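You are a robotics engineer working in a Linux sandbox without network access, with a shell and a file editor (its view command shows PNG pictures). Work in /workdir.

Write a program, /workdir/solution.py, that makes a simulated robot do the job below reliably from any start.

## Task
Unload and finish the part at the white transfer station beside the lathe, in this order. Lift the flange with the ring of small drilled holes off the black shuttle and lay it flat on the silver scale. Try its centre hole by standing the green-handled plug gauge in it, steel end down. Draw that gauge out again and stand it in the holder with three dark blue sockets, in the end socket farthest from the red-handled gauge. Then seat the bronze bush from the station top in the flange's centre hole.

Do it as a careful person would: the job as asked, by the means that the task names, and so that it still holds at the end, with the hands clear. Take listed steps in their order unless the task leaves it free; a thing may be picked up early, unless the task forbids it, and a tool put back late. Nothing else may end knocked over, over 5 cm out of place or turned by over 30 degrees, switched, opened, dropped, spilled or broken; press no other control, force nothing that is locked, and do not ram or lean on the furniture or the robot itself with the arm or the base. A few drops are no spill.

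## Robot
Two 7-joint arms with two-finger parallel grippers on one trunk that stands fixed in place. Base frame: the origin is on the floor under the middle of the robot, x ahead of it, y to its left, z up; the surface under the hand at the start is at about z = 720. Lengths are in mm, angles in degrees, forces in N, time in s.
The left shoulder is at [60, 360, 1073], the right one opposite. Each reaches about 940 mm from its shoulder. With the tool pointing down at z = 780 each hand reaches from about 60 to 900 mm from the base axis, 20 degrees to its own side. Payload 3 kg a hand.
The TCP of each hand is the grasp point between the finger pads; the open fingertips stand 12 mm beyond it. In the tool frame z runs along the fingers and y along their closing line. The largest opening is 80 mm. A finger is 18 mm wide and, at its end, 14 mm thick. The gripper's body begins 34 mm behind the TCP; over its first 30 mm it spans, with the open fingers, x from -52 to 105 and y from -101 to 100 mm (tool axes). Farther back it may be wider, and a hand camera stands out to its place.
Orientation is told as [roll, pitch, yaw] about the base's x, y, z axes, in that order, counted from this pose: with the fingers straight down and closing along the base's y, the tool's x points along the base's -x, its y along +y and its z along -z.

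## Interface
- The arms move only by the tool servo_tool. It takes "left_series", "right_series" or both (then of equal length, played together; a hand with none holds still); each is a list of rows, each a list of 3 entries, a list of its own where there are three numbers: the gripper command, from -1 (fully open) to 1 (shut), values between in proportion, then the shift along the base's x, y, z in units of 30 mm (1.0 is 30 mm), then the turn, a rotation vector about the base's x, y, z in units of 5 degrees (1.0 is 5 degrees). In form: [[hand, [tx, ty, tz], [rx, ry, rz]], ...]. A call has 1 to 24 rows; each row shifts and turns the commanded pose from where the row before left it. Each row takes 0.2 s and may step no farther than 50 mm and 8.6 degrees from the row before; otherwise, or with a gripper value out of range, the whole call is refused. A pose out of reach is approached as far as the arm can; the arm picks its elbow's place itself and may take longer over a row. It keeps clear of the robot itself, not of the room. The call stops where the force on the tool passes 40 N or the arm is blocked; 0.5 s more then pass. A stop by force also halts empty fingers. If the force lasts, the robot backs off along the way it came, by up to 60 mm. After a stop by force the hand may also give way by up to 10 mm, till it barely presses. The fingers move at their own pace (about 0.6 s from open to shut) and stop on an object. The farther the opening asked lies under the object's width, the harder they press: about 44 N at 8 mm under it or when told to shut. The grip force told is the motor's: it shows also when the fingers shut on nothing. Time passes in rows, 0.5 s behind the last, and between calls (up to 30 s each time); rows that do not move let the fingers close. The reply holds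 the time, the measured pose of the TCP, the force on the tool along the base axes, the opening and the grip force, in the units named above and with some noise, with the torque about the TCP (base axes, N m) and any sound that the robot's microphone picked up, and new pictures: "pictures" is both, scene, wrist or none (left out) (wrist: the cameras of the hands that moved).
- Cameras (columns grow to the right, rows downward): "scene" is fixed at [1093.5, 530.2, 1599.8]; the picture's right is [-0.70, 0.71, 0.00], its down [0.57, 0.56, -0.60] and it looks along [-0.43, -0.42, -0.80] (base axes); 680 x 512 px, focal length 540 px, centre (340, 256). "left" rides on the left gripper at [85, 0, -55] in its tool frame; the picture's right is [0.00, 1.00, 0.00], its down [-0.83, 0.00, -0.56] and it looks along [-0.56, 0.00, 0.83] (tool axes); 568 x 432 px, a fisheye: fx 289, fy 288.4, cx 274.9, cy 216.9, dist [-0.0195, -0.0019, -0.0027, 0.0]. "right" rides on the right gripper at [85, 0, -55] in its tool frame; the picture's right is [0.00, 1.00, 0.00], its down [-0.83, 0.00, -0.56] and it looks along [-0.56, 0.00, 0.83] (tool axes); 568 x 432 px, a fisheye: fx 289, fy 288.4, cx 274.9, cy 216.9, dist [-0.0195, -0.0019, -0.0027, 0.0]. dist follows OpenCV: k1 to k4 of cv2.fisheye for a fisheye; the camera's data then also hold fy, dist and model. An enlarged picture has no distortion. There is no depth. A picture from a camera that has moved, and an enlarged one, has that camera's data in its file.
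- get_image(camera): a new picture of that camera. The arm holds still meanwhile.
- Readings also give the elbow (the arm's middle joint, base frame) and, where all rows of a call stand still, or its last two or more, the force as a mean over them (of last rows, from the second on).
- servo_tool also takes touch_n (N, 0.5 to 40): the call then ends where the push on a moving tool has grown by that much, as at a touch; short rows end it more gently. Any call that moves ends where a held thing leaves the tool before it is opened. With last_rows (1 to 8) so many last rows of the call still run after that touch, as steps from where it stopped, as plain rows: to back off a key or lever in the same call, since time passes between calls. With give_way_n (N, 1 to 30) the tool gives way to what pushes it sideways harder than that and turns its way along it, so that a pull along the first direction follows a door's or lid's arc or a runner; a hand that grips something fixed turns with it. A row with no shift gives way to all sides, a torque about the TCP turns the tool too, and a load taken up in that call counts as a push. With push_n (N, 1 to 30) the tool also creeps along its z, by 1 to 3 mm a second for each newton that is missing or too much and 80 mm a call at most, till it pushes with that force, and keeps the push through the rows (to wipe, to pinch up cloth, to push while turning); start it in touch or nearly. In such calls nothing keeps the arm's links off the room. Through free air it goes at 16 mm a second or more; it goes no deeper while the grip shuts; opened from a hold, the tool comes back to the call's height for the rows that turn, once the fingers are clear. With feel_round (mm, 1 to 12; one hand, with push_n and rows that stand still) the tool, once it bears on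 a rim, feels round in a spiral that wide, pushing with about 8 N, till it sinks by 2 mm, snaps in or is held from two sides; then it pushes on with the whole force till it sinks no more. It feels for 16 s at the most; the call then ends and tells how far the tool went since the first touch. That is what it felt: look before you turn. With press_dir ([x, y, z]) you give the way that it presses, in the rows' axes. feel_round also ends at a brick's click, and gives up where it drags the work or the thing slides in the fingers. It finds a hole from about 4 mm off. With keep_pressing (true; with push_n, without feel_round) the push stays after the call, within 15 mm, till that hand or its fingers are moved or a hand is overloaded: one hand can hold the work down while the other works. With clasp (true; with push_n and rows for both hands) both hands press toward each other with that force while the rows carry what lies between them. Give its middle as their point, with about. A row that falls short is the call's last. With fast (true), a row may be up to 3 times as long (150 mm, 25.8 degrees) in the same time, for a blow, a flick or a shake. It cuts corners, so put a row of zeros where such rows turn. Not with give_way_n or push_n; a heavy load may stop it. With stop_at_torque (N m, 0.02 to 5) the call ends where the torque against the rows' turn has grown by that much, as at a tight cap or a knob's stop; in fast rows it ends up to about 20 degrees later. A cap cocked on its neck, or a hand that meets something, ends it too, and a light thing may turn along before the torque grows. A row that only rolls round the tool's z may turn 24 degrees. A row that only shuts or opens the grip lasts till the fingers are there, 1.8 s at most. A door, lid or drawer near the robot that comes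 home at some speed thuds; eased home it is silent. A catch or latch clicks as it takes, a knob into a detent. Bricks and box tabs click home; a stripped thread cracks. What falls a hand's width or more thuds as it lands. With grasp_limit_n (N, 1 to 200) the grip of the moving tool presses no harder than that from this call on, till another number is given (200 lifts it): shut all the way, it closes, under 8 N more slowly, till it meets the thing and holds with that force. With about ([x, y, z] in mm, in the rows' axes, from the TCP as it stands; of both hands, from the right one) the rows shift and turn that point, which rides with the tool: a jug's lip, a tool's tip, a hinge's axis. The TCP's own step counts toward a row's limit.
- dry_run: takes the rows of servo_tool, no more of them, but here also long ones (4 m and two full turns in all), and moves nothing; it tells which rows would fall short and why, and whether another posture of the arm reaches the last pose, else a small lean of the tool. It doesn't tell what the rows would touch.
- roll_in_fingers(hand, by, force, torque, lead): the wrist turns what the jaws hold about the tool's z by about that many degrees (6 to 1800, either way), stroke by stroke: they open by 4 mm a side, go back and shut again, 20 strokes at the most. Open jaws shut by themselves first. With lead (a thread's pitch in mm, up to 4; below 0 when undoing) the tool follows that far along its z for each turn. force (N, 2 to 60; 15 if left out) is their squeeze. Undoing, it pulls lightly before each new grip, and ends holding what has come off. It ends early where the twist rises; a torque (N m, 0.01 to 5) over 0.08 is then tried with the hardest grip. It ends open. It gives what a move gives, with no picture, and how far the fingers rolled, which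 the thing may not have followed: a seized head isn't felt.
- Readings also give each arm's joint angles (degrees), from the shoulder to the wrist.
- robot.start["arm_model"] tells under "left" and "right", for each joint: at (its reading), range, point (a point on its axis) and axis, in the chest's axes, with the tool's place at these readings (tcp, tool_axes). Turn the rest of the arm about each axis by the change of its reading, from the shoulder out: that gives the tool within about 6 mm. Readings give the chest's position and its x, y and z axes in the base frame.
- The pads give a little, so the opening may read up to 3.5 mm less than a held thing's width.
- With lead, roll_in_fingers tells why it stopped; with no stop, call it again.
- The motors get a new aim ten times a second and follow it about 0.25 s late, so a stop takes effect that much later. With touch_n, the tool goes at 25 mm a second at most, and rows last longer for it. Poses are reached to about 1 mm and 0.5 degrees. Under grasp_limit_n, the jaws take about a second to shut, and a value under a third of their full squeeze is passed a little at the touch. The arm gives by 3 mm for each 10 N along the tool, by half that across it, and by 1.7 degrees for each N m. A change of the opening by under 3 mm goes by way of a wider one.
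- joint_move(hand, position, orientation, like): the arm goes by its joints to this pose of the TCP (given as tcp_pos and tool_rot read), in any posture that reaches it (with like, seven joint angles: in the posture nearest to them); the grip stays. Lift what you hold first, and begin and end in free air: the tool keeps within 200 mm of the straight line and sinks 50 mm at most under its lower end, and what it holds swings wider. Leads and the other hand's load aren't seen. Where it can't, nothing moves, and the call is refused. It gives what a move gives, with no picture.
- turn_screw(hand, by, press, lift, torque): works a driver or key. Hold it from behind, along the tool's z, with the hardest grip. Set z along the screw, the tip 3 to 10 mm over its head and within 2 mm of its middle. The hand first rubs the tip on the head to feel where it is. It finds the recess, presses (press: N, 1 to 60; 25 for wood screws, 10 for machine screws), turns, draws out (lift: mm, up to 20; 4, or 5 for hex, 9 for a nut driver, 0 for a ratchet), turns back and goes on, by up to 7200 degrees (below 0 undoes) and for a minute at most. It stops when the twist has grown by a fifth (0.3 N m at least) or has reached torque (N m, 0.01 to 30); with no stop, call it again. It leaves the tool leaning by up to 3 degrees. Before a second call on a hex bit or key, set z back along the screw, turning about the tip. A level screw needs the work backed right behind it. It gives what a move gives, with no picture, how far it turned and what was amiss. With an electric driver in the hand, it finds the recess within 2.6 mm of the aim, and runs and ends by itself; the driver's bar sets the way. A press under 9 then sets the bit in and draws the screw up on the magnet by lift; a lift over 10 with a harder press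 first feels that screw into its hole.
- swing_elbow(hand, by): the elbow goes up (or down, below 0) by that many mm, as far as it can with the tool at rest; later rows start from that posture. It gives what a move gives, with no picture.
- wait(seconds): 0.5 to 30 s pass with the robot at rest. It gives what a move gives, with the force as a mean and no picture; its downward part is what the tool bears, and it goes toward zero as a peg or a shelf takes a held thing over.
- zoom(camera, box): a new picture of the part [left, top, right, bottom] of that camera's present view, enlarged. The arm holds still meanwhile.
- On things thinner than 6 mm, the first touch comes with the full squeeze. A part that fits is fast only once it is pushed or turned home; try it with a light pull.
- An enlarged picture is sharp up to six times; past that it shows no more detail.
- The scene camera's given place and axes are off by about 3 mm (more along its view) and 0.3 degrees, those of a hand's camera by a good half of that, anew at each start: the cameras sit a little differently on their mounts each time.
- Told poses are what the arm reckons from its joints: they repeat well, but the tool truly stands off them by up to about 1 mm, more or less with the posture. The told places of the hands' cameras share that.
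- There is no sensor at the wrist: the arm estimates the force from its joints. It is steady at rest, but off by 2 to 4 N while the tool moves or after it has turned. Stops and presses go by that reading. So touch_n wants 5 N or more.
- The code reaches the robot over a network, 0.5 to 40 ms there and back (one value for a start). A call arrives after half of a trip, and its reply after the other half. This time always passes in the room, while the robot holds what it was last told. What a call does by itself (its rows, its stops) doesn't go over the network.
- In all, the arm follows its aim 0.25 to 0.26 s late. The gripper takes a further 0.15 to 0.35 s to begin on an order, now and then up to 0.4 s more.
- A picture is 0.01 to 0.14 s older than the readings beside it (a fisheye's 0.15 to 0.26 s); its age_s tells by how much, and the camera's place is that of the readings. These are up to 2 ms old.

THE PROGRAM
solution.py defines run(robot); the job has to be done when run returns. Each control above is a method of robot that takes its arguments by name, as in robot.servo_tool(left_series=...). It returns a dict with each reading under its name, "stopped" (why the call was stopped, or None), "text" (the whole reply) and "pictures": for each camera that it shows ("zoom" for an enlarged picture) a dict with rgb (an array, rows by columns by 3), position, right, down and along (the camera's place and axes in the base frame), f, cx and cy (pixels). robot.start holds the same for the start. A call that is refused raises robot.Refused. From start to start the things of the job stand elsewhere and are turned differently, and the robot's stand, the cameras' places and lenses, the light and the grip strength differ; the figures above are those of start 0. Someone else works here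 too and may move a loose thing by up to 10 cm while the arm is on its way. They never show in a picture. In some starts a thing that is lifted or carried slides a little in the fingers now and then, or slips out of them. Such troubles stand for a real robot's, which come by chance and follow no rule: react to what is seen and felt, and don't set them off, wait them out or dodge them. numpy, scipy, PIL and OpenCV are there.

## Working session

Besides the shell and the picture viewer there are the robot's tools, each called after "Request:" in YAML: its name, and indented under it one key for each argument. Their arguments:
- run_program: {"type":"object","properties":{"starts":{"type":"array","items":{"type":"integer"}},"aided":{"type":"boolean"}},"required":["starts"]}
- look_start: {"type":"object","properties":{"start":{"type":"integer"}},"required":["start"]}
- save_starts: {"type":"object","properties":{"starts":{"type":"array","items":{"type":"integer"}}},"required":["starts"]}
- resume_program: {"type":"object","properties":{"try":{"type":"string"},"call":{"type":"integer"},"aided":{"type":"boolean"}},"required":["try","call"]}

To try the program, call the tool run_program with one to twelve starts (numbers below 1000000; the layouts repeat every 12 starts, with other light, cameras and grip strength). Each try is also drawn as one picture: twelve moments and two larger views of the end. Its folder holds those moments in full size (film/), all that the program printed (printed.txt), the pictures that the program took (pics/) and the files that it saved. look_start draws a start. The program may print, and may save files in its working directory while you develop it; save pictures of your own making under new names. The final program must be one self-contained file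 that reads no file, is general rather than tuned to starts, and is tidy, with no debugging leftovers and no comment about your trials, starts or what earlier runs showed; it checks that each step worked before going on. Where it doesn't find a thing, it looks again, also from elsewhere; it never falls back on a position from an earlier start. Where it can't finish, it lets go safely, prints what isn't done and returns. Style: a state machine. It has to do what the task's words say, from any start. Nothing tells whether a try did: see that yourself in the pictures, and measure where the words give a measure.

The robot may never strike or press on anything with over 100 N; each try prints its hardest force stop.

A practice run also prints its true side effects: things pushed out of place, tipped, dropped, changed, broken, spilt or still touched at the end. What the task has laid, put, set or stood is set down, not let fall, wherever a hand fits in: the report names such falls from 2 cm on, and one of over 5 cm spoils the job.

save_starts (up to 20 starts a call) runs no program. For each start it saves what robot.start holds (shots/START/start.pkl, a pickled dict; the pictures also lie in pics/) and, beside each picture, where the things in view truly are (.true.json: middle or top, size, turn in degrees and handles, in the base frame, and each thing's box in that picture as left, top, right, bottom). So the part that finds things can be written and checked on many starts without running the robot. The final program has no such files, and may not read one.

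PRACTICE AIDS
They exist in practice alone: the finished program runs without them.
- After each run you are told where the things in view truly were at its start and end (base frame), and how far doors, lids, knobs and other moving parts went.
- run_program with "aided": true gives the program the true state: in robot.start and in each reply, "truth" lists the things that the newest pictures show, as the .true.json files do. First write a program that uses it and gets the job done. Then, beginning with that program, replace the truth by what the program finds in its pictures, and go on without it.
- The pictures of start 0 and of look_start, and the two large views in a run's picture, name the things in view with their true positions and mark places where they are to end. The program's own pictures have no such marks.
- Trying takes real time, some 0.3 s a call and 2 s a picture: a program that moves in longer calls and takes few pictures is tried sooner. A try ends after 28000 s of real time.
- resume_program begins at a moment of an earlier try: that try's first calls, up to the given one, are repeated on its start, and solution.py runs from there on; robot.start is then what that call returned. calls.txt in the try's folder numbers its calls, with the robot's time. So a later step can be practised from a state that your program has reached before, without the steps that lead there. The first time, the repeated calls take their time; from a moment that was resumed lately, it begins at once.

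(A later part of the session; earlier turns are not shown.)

Request:
run_program:
  starts: [84,85,86,87,88,89,90,91,92,93,94,95]
  aided: true

```text
start 84: the program ran to its end; ended at 400 s after 273 calls; force stops 0; side effects: none; picture: runs/045_start84/film.png
truly, at the start (base frame, mm): drilled flange middle [807.0, 381.0, 798.0], turned -45.0 degrees; parts scale middle [904.0, 144.0, 729.0], turned -105.0 degrees; green plug gauge middle [605.0, -26.0, 777.0], turned 162.0 degrees; drilled flange bore top [809.0, 379.0, 783.0], turned 11.0 degrees; left gauge socket top [515.0, -51.0, 728.0], turned -45.0 degrees; bronze bush middle [744.0, -181.0, 734.0], turned 104.0 degrees; red plug gauge middle [597.0, -133.0, 785.0], turned -46.0 degrees; gauge holder middle [556.0, -92.0, 736.0], turned -45.0 degrees; shuttle middle [806.0, 382.0, 757.0], slid to 0.0 (shut 0.0, open 340.0); socket middle [345.0, 91.0, 734.0], turned -45.0 degrees
truly, at the end (base frame, mm): drilled flange middle [873.0, 153.0, 754.0], turned 80.0 degrees; parts scale middle [904.0, 144.0, 729.0], turned -105.0 degrees; green plug gauge middle [515.0, -51.0, 785.0], turned -35.0 degrees; drilled flange bore top [873.0, 153.0, 738.0], turned 135.0 degrees; left gauge socket top [515.0, -51.0, 728.0], turned -45.0 degrees; bronze bush middle [873.0, 153.0, 753.0], turned 49.0 degrees; shuttle middle [806.0, 382.0, 757.0], slid to 0.0 (shut 0.0, open 340.0)
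truly, parts that move: shuttle slides from 0 (shut) to 340 (open) mm: 0 at the start, 0 to 0 on the way, 0 at the end; parts scale tare button slides from 0 (shut) to 2 (open) mm: -0 at the start, -0 to -0 on the way, -0 at the end; shuttle valve turns from -40 (shut) to 40 (open) degrees: -40 at the start, -40 to -40 on the way, -40 at the end; station air cock turns from 0 (shut) to 90 (open) degrees: 90 at the start, 90 to 90 on the way, 90 at the end
cpu 40 {} ['The job is done.']

start 85: the program ran to its end; ended at 474 s after 252 calls; force stops 0; side effects: none; picture: runs/045_start85/film.png
truly, at the start (base frame, mm): drilled flange middle [840.0, 149.0, 798.0], turned -90.0 degrees; parts scale middle [783.0, -131.0, 729.0], turned -16.0 degrees; green plug gauge middle [324.0, 179.0, 777.0], turned 142.0 degrees; drilled flange bore top [840.0, 145.0, 783.0], turned -34.0 degrees; left gauge socket top [360.0, 95.0, 728.0], turned -90.0 degrees; bronze bush middle [437.0, -7.0, 734.0], turned 111.0 degrees; parts scale tare button middle [813.0, -229.0, 739.0], slid to -0.0 (shut 0.0, open 2.0); socket middle [340.0, 318.0, 734.0], turned -90.0 degrees; shuttle middle [840.0, 150.0, 757.0], slid to 0.0 (shut 0.0, open 340.0); red plug gauge middle [360.0, -22.0, 785.0], turned -90.0 degrees
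truly, at the end (base frame, mm): drilled flange middle [779.0, -132.0, 754.0], turned -123.0 degrees; parts scale middle [783.0, -131.0, 729.0], turned -16.0 degrees; green plug gauge middle [415.0, -52.0, 733.0], turned 34.0 degrees; drilled flange bore top [779.0, -132.0, 738.0], turned -68.0 degrees; left gauge socket top [360.0, 95.0, 728.0], turned -90.0 degrees; bronze bush middle [452.0, -8.0, 734.0], turned -177.0 degrees
truly, parts that move: parts scale tare button slides from 0 (shut) to 2 (open) mm: -0 at the start, -0 to -0 on the way, -0 at the end; shuttle slides from 0 (shut) to 340 (open) mm: 0 at the start, 0 to 0 on the way, 0 at the end; shuttle valve turns from -40 (shut) to 40 (open) degrees: -40 at the start, -40 to -40 on the way, -40 at the end; station air cock turns from 0 (shut) to 90 (open) degrees: 90 at the start, 90 to 90 on the way, 90 at the end
cpu 156 {'the green gauge is not in the fingers.': 2, 'no hand can take the green gauge there.': 13} ['Not done: stand the green gauge in the h']

start 86: the program ran to its end; ended at 803 s after 540 calls; force stops 0; side effects: none; picture: runs/045_start86/film.png
truly, at the start (base frame, mm): drilled flange middle [840.0, 49.0, 798.0], turned -90.0 degrees; parts scale middle [797.0, -194.0, 729.0], turned -5.0 degrees; green plug gauge middle [381.0, 72.0, 777.0], turned -24.0 degrees; drilled flange bore top [840.0, 45.0, 783.0], turned -34.0 degrees; left gauge socket top [360.0, -25.0, 728.0], turned -90.0 degrees; bronze bush middle [435.0, -110.0, 734.0], turned 123.0 degrees; socket middle [340.0, 198.0, 734.0], turned -90.0 degrees; red plug gauge middle [360.0, -143.0, 785.0], turned -90.0 degrees; gauge holder middle [360.0, -83.0, 736.0], turned -90.0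 degrees; shuttle middle [840.0, 50.0, 757.0], slid to 0.0 (shut 0.0, open 340.0)
truly, at the end (base frame, mm): drilled flange middle [768.0, -204.0, 754.0], turned -79.0 degrees; parts scale middle [797.0, -194.0, 729.0], turned -5.0 degrees; green plug gauge middle [360.0, -24.0, 785.0], turned -9.0 degrees; drilled flange bore top [768.0, -204.0, 738.0], turned -24.0 degrees; left gauge socket top [360.0, -25.0, 728.0], turned -90.0 degrees; bronze bush middle [768.0, -204.0, 753.0], turned 92.0 degrees
truly, parts that move: shuttle slides from 0 (shut) to 340 (open) mm: 0 at the start, 0 to 0 on the way, 0 at the end; parts scale tare button slides from 0 (shut) to 2 (open) mm: -0 at the start, -0 to -0 on the way, -0 at the end; shuttle valve turns from -40 (shut) to 40 (open) degrees: -40 at the start, -40 to -40 on the way, -40 at the end; station air cock turns from 0 (shut) to 90 (open) degrees: 90 at the start, 90 to 90 on the way, 90 at the end
cpu 88 {'the bush does not rest where it should.': 3, 'the bush is not where it was seen.': 1, 'the bush or something near it is not where it was seen.': 1, 'the arm did not get through (stopped in row 2 (right hand): ': 1} ['The job is done.']

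start 87: the program ran to its end; ended at 569 s after 345 calls; force stops 0; side effects: none; picture: runs/045_start87/film.png
truly, at the start (base frame, mm): drilled flange middle [771.0, 346.0, 798.0], turned -45.0 degrees; parts scale middle [875.0, 96.0, 729.0], turned 8.0 degrees; green plug gauge middle [356.0, 23.0, 777.0], turned 120.0 degrees; drilled flange bore top [774.0, 343.0, 783.0], turned 11.0 degrees; left gauge socket top [480.0, -86.0, 728.0], turned -45.0 degrees; bronze bush middle [733.0, -176.0, 734.0], turned -73.0 degrees; red plug gauge middle [562.0, -168.0, 785.0], turned -46.0 degrees; gauge holder middle [521.0, -127.0, 736.0], turned -45.0 degrees; shuttle middle [771.0, 347.0, 757.0], slid to 0.0 (shut 0.0, open 340.0); parts scale tare button middle [942.0, 19.0, 739.0], slid to -0.0 (shut 0.0, open 2.0)
truly, at the end (base frame, mm): drilled flange middle [877.0, 99.0, 754.0], turned 67.0 degrees; parts scale middle [875.0, 96.0, 729.0], turned 8.0 degrees; green plug gauge middle [480.0, -85.0, 785.0], turned -46.0 degrees; drilled flange bore top [877.0, 99.0, 738.0], turned 122.0 degrees; left gauge socket top [480.0, -86.0, 728.0], turned -45.0 degrees; bronze bush middle [877.0, 99.0, 753.0], turned 158.0 degrees; shuttle middle [771.0, 347.0, 757.0], slid to 0.0 (shut 0.0, open 340.0)
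truly, parts that move: shuttle slides from 0 (shut) to 340 (open) mm: 0 at the start, 0 to 0 on the way, 0 at the end; parts scale tare button slides from 0 (shut) to 2 (open) mm: -0 at the start, -0 to -0 on the way, -0 at the end; shuttle valve turns from -40 (shut) to 40 (open) degrees: -40 at the start, -40 to -40 on the way, -40 at the end; station air cock turns from 0 (shut) to 90 (open) degrees: 90 at the start, 90 to 90 on the way, 90 at the end
cpu 94 {'the green gauge is not in the fingers.': 2, 'the green gauge does not rest where it should.': 1, 'the bush is not in the fingers.': 2} ['The job is done.']

start 88: the program ran to its end; ended at 300 s after 214 calls; force stops 0; side effects: none; picture: runs/045_start88/film.png
truly, at the start (base frame, mm): drilled flange middle [790.0, -301.0, 798.0], turned -90.0 degrees; parts scale middle [628.0, -551.0, 729.0], turned 62.0 degrees; green plug gauge middle [335.0, -220.0, 777.0], turned 151.0 degrees; drilled flange bore top [790.0, -305.0, 783.0], turned -34.0 degrees; left gauge socket top [310.0, -364.0, 728.0], turned -90.0 degrees; bronze bush middle [444.0, -407.0, 734.0], turned 84.0 degrees; red plug gauge middle [310.0, -481.0, 785.0], turned -90.0 degrees; gauge holder middle [310.0, -422.0, 736.0], turned -90.0 degrees; socket middle [290.0, -140.0, 734.0], turned -90.0 degrees
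truly, at the end (base frame, mm): drilled flange middle [636.0, -552.0, 754.0], turned 91.0 degrees; parts scale middle [628.0, -551.0, 729.0], turned 62.0 degrees; green plug gauge middle [310.0, -364.0, 785.0], turned 149.0 degrees; drilled flange bore top [636.0, -552.0, 738.0], turned 146.0 degrees; left gauge socket top [310.0, -364.0, 728.0], turned -90.0 degrees; bronze bush middle [636.0, -552.0, 753.0], turned 84.0 degrees; parts scale tare button middle [730.0, -543.0, 739.0], slid to -0.0 (shut 0.0, open 2.0); red plug gauge middle [310.0, -481.0, 785.0], turned -90.0 degrees; gauge holder middle [310.0, -422.0, 736.0], turned -90.0 degrees
truly, parts that move: parts scale tare button slides from 0 (shut) to 2 (open) mm: -0 at the start, -0 to -0 on the way, -0 at the end; shuttle slides from 0 (shut) to 340 (open) mm: 0 at the start, 0 to 0 on the way, 0 at the end; station air cock turns from 0 (shut) to 90 (open) degrees: 90 at the start, 90 to 90 on the way, 90 at the end; shuttle valve turns from -40 (shut) to 40 (open) degrees: -40 at the start, -40 to -40 on the way, -40 at the end
cpu 31 {} ['The job is done.']

start 89: the program ran to its end; ended at 340 s after 252 calls; force stops 0; side effects: none; picture: runs/045_start89/film.png
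truly, at the start (base frame, mm): drilled flange middle [790.0, -301.0, 798.0], turned -90.0 degrees; parts scale middle [790.0, -547.0, 729.0], turned -121.0 degrees; green plug gauge middle [375.0, -416.0, 777.0], turned -3.0 degrees; left gauge socket top [310.0, -375.0, 728.0], turned -90.0 degrees; bronze bush middle [303.0, -649.0, 734.0], turned 18.0 degrees; red plug gauge middle [310.0, -492.0, 785.0], turned -90.0 degrees; gauge holder middle [310.0, -433.0, 736.0], turned -90.0 degrees; socket middle [290.0, -152.0, 734.0], turned -90.0 degrees
truly, at the end (base frame, mm): drilled flange middle [730.0, -503.0, 754.0], turned -10.0 degrees; parts scale middle [727.0, -510.0, 729.0], turned -122.0 degrees; green plug gauge middle [309.0, -374.0, 785.0], turned 10.0 degrees; drilled flange bore top [730.0, -503.0, 738.0], turned 45.0 degrees; left gauge socket top [310.0, -375.0, 728.0], turned -90.0 degrees; bronze bush middle [730.0, -503.0, 753.0], turned 18.0 degrees; parts scale tare button middle [625.0, -511.0, 739.0], slid to -0.0 (shut 0.0, open 2.0); red plug gauge middle [310.0, -492.0, 785.0], turned -90.0 degrees; gauge holder middle [310.0, -433.0, 736.0], turned -90.0 degrees
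truly, parts that move: parts scale tare button slides from 0 (shut) to 2 (open) mm: -0 at the start, -0 to -0 on the way, -0 at the end; shuttle slides from 0 (shut) to 340 (open) mm: 0 at the start, 0 to 0 on the way, 0 at the end; shuttle valve turns from -40 (shut) to 40 (open) degrees: -40 at the start, -40 to -40 on the way, -40 at the end; station air cock turns from 0 (shut) to 90 (open) degrees: 90 at the start, 90 to 90 on the way, 90 at the end
cpu 39 {'the scale is not where it was seen.': 1} ['The job is done.']

start 90: the program ran to its end; ended at 362 s after 239 calls; force stops 0; side effects: none; picture: runs/045_start90/film.png
truly, at the start (base frame, mm): drilled flange middle [771.0, 346.0, 798.0], turned -45.0 degrees; parts scale middle [882.0, 168.0, 729.0], turned 126.0 degrees; green plug gauge middle [407.0, 35.0, 777.0], turned -46.0 degrees; drilled flange bore top [774.0, 343.0, 783.0], turned 11.0 degrees; left gauge socket top [457.0, -19.0, 728.0], turned -45.0 degrees; bronze bush middle [658.0, -46.0, 734.0], turned 33.0 degrees; red plug gauge middle [540.0, -101.0, 785.0], turned -45.0 degrees; gauge holder middle [498.0, -60.0, 736.0], turned -45.0 degrees; shuttle middle [771.0, 347.0, 757.0], slid to 0.0 (shut 0.0, open 340.0)
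truly, at the end (base frame, mm): drilled flange middle [877.0, 158.0, 754.0], turned 72.0 degrees; parts scale middle [882.0, 168.0, 729.0], turned 126.0 degrees; green plug gauge middle [457.0, -17.0, 785.0], turned -137.0 degrees; drilled flange bore top [877.0, 158.0, 738.0], turned 127.0 degrees; left gauge socket top [457.0, -19.0, 728.0], turned -45.0 degrees; bronze bush middle [877.0, 158.0, 753.0], turned 126.0 degrees; shuttle middle [771.0, 347.0, 757.0], slid to 0.0 (shut 0.0, open 340.0)
truly, parts that move: shuttle slides from 0 (shut) to 340 (open) mm: 0 at the start, 0 to 0 on the way, 0 at the end; parts scale tare button slides from 0 (shut) to 2 (open) mm: -0 at the start, -0 to -0 on the way, -0 at the end; lathe emergency stop slides from 0 (shut) to 7 (open) mm: 0 at the start, 0 to 0 on the way, 0 at the end; shuttle valve turns from -40 (shut) to 40 (open) degrees: -40 at the start, -40 to -40 on the way, -40 at the end; station air cock turns from 0 (shut) to 90 (open) degrees: 90 at the start, 90 to 90 on the way, 90 at the end
cpu 44 {} ['The job is done.']

start 91: the program ran to its end; ended at 474 s after 316 calls; force stops 0; side effects: none; picture: runs/045_start91/film.png
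truly, at the start (base frame, mm): drilled flange middle [771.0, 346.0, 798.0], turned -45.0 degrees; parts scale middle [928.0, 151.0, 729.0], turned 129.0 degrees; green plug gauge middle [324.0, 58.0, 777.0], turned -6.0 degrees; drilled flange bore top [774.0, 343.0, 783.0], turned 11.0 degrees; left gauge socket top [468.0, -29.0, 728.0], turned -45.0 degrees; bronze bush middle [395.0, 19.0, 734.0], turned -76.0 degrees; red plug gauge middle [551.0, -112.0, 785.0], turned -45.0 degrees; gauge holder middle [509.0, -70.0, 736.0], turned -45.0 degrees; shuttle middle [770.0, 347.0, 757.0], slid to 0.0 (shut 0.0, open 340.0); socket middle [296.0, 115.0, 734.0], turned -45.0 degrees
truly, at the end (base frame, mm): drilled flange middle [878.0, 163.0, 754.0], turned 84.0 degrees; parts scale middle [928.0, 151.0, 729.0], turned 129.0 degrees; green plug gauge middle [466.0, -29.0, 785.0], turned 152.0 degrees; drilled flange bore top [878.0, 163.0, 738.0], turned 139.0 degrees; left gauge socket top [468.0, -29.0, 728.0], turned -45.0 degrees; bronze bush middle [878.0, 163.0, 753.0], turned -122.0 degrees; shuttle middle [770.0, 347.0, 757.0], slid to 0.0 (shut 0.0, open 340.0)
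truly, parts that move: shuttle slides from 0 (shut) to 340 (open) mm: 0 at the start, 0 to 0 on the way, 0 at the end; parts scale tare button slides from 0 (shut) to 2 (open) mm: -0 at the start, -0 to -0 on the way, -0 at the end; jog handwheel turns from 0 (shut) to 360 (open) degrees: 0 at the start, 0 to 0 on the way, 0 at the end; lathe emergency stop slides from 0 (shut) to 7 (open) mm: 0 at the start, 0 to 0 on the way, 0 at the end; chuck button slides from 0 (shut) to 4 (open) mm: -0 at the start, -0 to -0 on the way, -0 at the end; station air cock turns from 0 (shut) to 90 (open) degrees: 90 at the start, 90 to 90 on the way, 90 at the end; shuttle valve turns from -40 (shut) to 40 (open) degrees: -40 at the start, -40 to -40 on the way, -40 at the end
cpu 62 {'the green gauge is not in the fingers.': 2} ['The job is done.']

start 92: the program ran to its end; ended at 324 s after 225 calls; force stops 0; side effects: none; picture: runs/045_start92/film.png
truly, at the start (base frame, mm): drilled flange middle [840.0, 149.0, 798.0], turned -90.0 degrees; parts scale middle [756.0, -110.0, 729.0], turned 156.0 degrees; green plug gauge middle [357.0, 176.0, 777.0], turned 44.0 degrees; drilled flange bore top [840.0, 145.0, 783.0], turned -34.0 degrees; left gauge socket top [360.0, 106.0, 728.0], turned -90.0 degrees; bronze bush middle [390.0, -195.0, 734.0], turned 70.0 degrees; socket middle [340.0, 329.0, 734.0], turned -90.0 degrees; red plug gauge middle [360.0, -12.0, 785.0], turned -90.0 degrees; gauge holder middle [360.0, 48.0, 736.0], turned -90.0 degrees; parts scale tare button middle [741.0, -9.0, 739.0], slid to -0.0 (shut 0.0, open 2.0)
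truly, at the end (base frame, mm): drilled flange middle [753.0, -115.0, 754.0], turned -123.0 degrees; parts scale middle [756.0, -110.0, 729.0], turned 156.0 degrees; green plug gauge middle [360.0, 106.0, 785.0], turned 61.0 degrees; drilled flange bore top [753.0, -115.0, 738.0], turned -68.0 degrees; left gauge socket top [360.0, 106.0, 728.0], turned -90.0 degrees; bronze bush middle [753.0, -115.0, 753.0], turned 110.0 degrees
truly, parts that move: parts scale tare button slides from 0 (shut) to 2 (open) mm: -0 at the start, -0 to -0 on the way, -0 at the end; shuttle slides from 0 (shut) to 340 (open) mm: 0 at the start, 0 to 0 on the way, 0 at the end; shuttle valve turns from -40 (shut) to 40 (open) degrees: -40 at the start, -40 to -40 on the way, -40 at the end; station air cock turns from 0 (shut) to 90 (open) degrees: 90 at the start, 90 to 90 on the way, 90 at the end
cpu 39 {'the arm did not get through (stopped in row 5 (right hand): ': 1} ['The job is done.']

start 93: the program ran to its end; ended at 285 s after 201 calls; force stops 0; side effects: none; picture: runs/045_start93/film.png
truly, at the start (base frame, mm): drilled flange middle [771.0, 346.0, 798.0], turned -45.0 degrees; parts scale middle [810.0, 101.0, 729.0], turned 109.0 degrees; green plug gauge middle [356.0, 101.0, 777.0], turned 7.0 degrees; drilled flange bore top [774.0, 343.0, 783.0], turned 11.0 degrees; left gauge socket top [468.0, -29.0, 728.0], turned -45.0 degrees; bronze bush middle [603.0, -47.0, 734.0], turned -150.0 degrees; red plug gauge middle [551.0, -112.0, 785.0], turned -45.0 degrees; gauge holder middle [509.0, -70.0, 736.0], turned -45.0 degrees; socket middle [296.0, 115.0, 734.0], turned -45.0 degrees; shuttle middle [770.0, 347.0, 757.0],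 slid to 0.0 (shut 0.0, open 340.0)
truly, at the end (base frame, mm): drilled flange middle [802.0, 105.0, 754.0], turned 12.0 degrees; parts scale middle [810.0, 101.0, 729.0], turned 109.0 degrees; green plug gauge middle [467.0, -29.0, 785.0], turned 5.0 degrees; drilled flange bore top [802.0, 105.0, 738.0], turned 67.0 degrees; left gauge socket top [468.0, -29.0, 728.0], turned -45.0 degrees; bronze bush middle [802.0, 104.0, 753.0], turned -56.0 degrees; shuttle middle [770.0, 347.0, 757.0], slid to 0.0 (shut 0.0, open 340.0)
truly, parts that move: shuttle slides from 0 (shut) to 340 (open) mm: 0 at the start, 0 to 0 on the way, 0 at the end; parts scale tare button slides from 0 (shut) to 2 (open) mm: -0 at the start, -0 to -0 on the way, -0 at the end; station air cock turns from 0 (shut) to 90 (open) degrees: 90 at the start, 90 to 90 on the way, 90 at the end; shuttle valve turns from -40 (shut) to 40 (open) degrees: -40 at the start, -40 to -40 on the way, -40 at the end
cpu 32 {} ['The job is done.']

start 94: the program ran to its end; ended at 315 s after 233 calls; force stops 0; side effects: none; picture: runs/045_start94/film.png
truly, at the start (base frame, mm): drilled flange middle [840.0, 149.0, 798.0], turned -90.0 degrees; parts scale middle [716.0, -42.0, 729.0], turned 69.0 degrees; green plug gauge middle [350.0, 192.0, 777.0], turned 29.0 degrees; drilled flange bore top [840.0, 145.0, 783.0], turned -34.0 degrees; left gauge socket top [328.0, 50.0, 728.0], turned -90.0 degrees; bronze bush middle [599.0, -205.0, 734.0], turned 24.0 degrees; socket middle [308.0, 270.0, 734.0], turned -90.0 degrees; shuttle middle [840.0, 150.0, 757.0], slid to 0.0 (shut 0.0, open 340.0); gauge holder middle [328.0, -8.0, 736.0], turned -90.0 degrees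; parts scale tare button middle [816.0, -22.0, 739.0], slid to -0.0 (shut 0.0, open 2.0)
truly, at the end (base frame, mm): drilled flange middle [719.0, -41.0, 754.0], turned -141.0 degrees; parts scale middle [716.0, -42.0, 729.0], turned 69.0 degrees; green plug gauge middle [328.0, 51.0, 785.0], turned -23.0 degrees; drilled flange bore top [719.0, -41.0, 738.0], turned -86.0 degrees; left gauge socket top [328.0, 50.0, 728.0], turned -90.0 degrees; bronze bush middle [719.0, -41.0, 753.0], turned 0.0 degrees
truly, parts that move: shuttle slides from 0 (shut) to 340 (open) mm: 0 at the start, 0 to 0 on the way, 0 at the end; parts scale tare button slides from 0 (shut) to 2 (open) mm: -0 at the start, -0 to -0 on the way, -0 at the end; station air cock turns from 0 (shut) to 90 (open) degrees: 90 at the start, 90 to 90 on the way, 90 at the end; shuttle valve turns from -40 (shut) to 40 (open) degrees: -40 at the start, -40 to -40 on the way, -40 at the end
cpu 33 {} ['The job is done.']

start 95: the program ran to its end; ended at 471 s after 315 calls; force stops 0; side effects: none; picture: runs/045_start95/film.png
truly, at the start (base frame, mm): drilled flange middle [840.0, 149.0, 798.0], turned -90.0 degrees; parts scale middle [798.0, -116.0, 729.0], turned -76.0 degrees; green plug gauge middle [357.0, 186.0, 777.0], turned -169.0 degrees; drilled flange bore top [840.0, 145.0, 783.0], turned -34.0 degrees; left gauge socket top [360.0, 111.0, 728.0], turned -90.0 degrees; bronze bush middle [437.0, -166.0, 734.0], turned -159.0 degrees; parts scale tare button middle [727.0, -190.0, 739.0], slid to -0.0 (shut 0.0, open 2.0); red plug gauge middle [360.0, -7.0, 785.0], turned -90.0 degrees; socket middle [340.0, 335.0, 734.0], turned -90.0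 degrees
truly, at the end (base frame, mm): drilled flange middle [794.0, -111.0, 754.0], turned -115.0 degrees; parts scale middle [798.0, -116.0, 729.0], turned -76.0 degrees; drilled flange bore top [794.0, -111.0, 738.0], turned -60.0 degrees; bronze bush middle [794.0, -111.0, 753.0], turned -93.0 degrees
truly, parts that move: parts scale tare button slides from 0 (shut) to 2 (open) mm: -0 at the start, -0 to -0 on the way, -0 at the end; shuttle slides from 0 (shut) to 340 (open) mm: 0 at the start, 0 to 0 on the way, 0 at the end; shuttle valve turns from -40 (shut) to 40 (open) degrees: -40 at the start, -40 to -40 on the way, -40 at the end; station air cock turns from 0 (shut) to 90 (open) degrees: 90 at the start, 90 to 90 on the way, 90 at the end
cpu 69 {'the bush has slid, or its resting place has moved.': 1} ['The job is done.']
```

```bash
cd /workdir; ls; ls dev | head -150; wc -l dev/src/*; cat dev/build.sh; cat dev/show.sh; cat dev/brief.sh; ls runs | tail -20
```

```text
__pycache__
dev
pics
runs
shots
solution.py
start0
a.png
all.py
b.png
base.py
brief.sh
build.sh
bushviews.pkl
calls.py
cmds.py
debug.py
drop.py
e1.py
falls.pkl
flviews.pkl
geo.py
hist
lib.py
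m0.png
m1.png
mc.py
mc2.py
mc3.py
mc4.py
mc5.py
mkres.py
mont.py
o0.txt
o1.txt
o2.txt
off.py
p1.py
post.pkl
relerr.py
rep.py
resume.py
show.sh
sim.py
src
st.py
t1.py
t10.py
t11.py
t12.py
t13.py
t14.py
t15.py
t16.py
t17.py
t2.py
t20.py
t21.py
t3.py
t30.py
t31.py
t4.py
t40.py
t41.py
t42.py
t43.py
t44.py
t5.py
t50.py
t51.py
t52.py
t53.py
t54.py
t55.py
t56.py
t57.py
t58.py
t6.py
t60.py
t61.py
t62.py
t63.py
t64.py
t65.py
t66.py
t67.py
t68.py
t69.py
t7.py
t70.py
t71.py
t72.py
t8.py
t9.py
tab.py
x1.py
x2.py
x3.py
x4.py
x5.py
x6.py
x6show.py
x6show.sh
x7.py
x8.py
x9.py
   176 dev/src/10_geometry.py
   254 dev/src/20_vision.py
   157 dev/src/30_models.py
   292 dev/src/40_bench.py
   215 dev/src/50_planning.py
   130 dev/src/60_robot.py
   305 dev/src/70_handling.py
   572 dev/src/80_job.py
  2101 total
#!/bin/bash
# build.sh [final]
cd /workdir/dev
if [ "$1" = final ]; then cat src/*.py > ../solution.py; else cat src/*.py debug.py "$@" > ../solution.py; fi
python3 -m py_compile ../solution.py; d=hist/$(date +%d%H%M%S); mkdir -p $d; cp src/*.py debug.py $d; wc -l ../solution.py
#!/bin/bash
# show.sh run from to
f=$(ls /workdir/runs/$1/dbg.txt /workdir/runs/$1/printed.txt 2>/dev/null | head -1)
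sed -e 's/np.float64(\([0-9.]*\))/\1/g; s/stopped in row \([0-9]*\) ([a-z]* hand): /STOP /; s/the force on the tool changed by as much as was asked.*/touch/; s/; the commanded pos[e ]*//; s/Setback while going to [^:]*:/SETBACK/; s/  */ /g; s/green gauge/G/g; s/\[ /[/g; s/true tilt/tt/; s/the [a-z]* tool went since the first touch/went/' $f | grep -v "^ route" | awk -v a=${2:-0} -v b=${3:-9999} '{ if (match($0,/#[0-9]+/)) {n=substr($0,RSTART+1,RLENGTH-1)+0; if(n>0)c=n}; if (c>=a && c<=b) print }' | cut -c1-${W:-190}
#!/bin/bash
bash show.sh "$@" | grep -v "^ way\|^== .*\(approach\|release\|align\|lower\|recover\|carry\|enter\|verify\|check_scale\)" | sed 's/ \[[01]\.[0-9]*\(, [01]\.[0-9]*\)*, \([01]\.[0-9]*\)\]$/ \2/; s/ cpu=[0-9]*//; s/STOP the held thing left.*one/OUT/; s/touch_n=//' | cut -c1-${W:-140}
041_start79
041_start80
041_start81
041_start82
041_start83
042_start80
043_start80
044_start80
045_start84
045_start85
045_start86
045_start87
045_start88
045_start89
045_start90
045_start91
045_start92
045_start93
045_start94
045_start95
```

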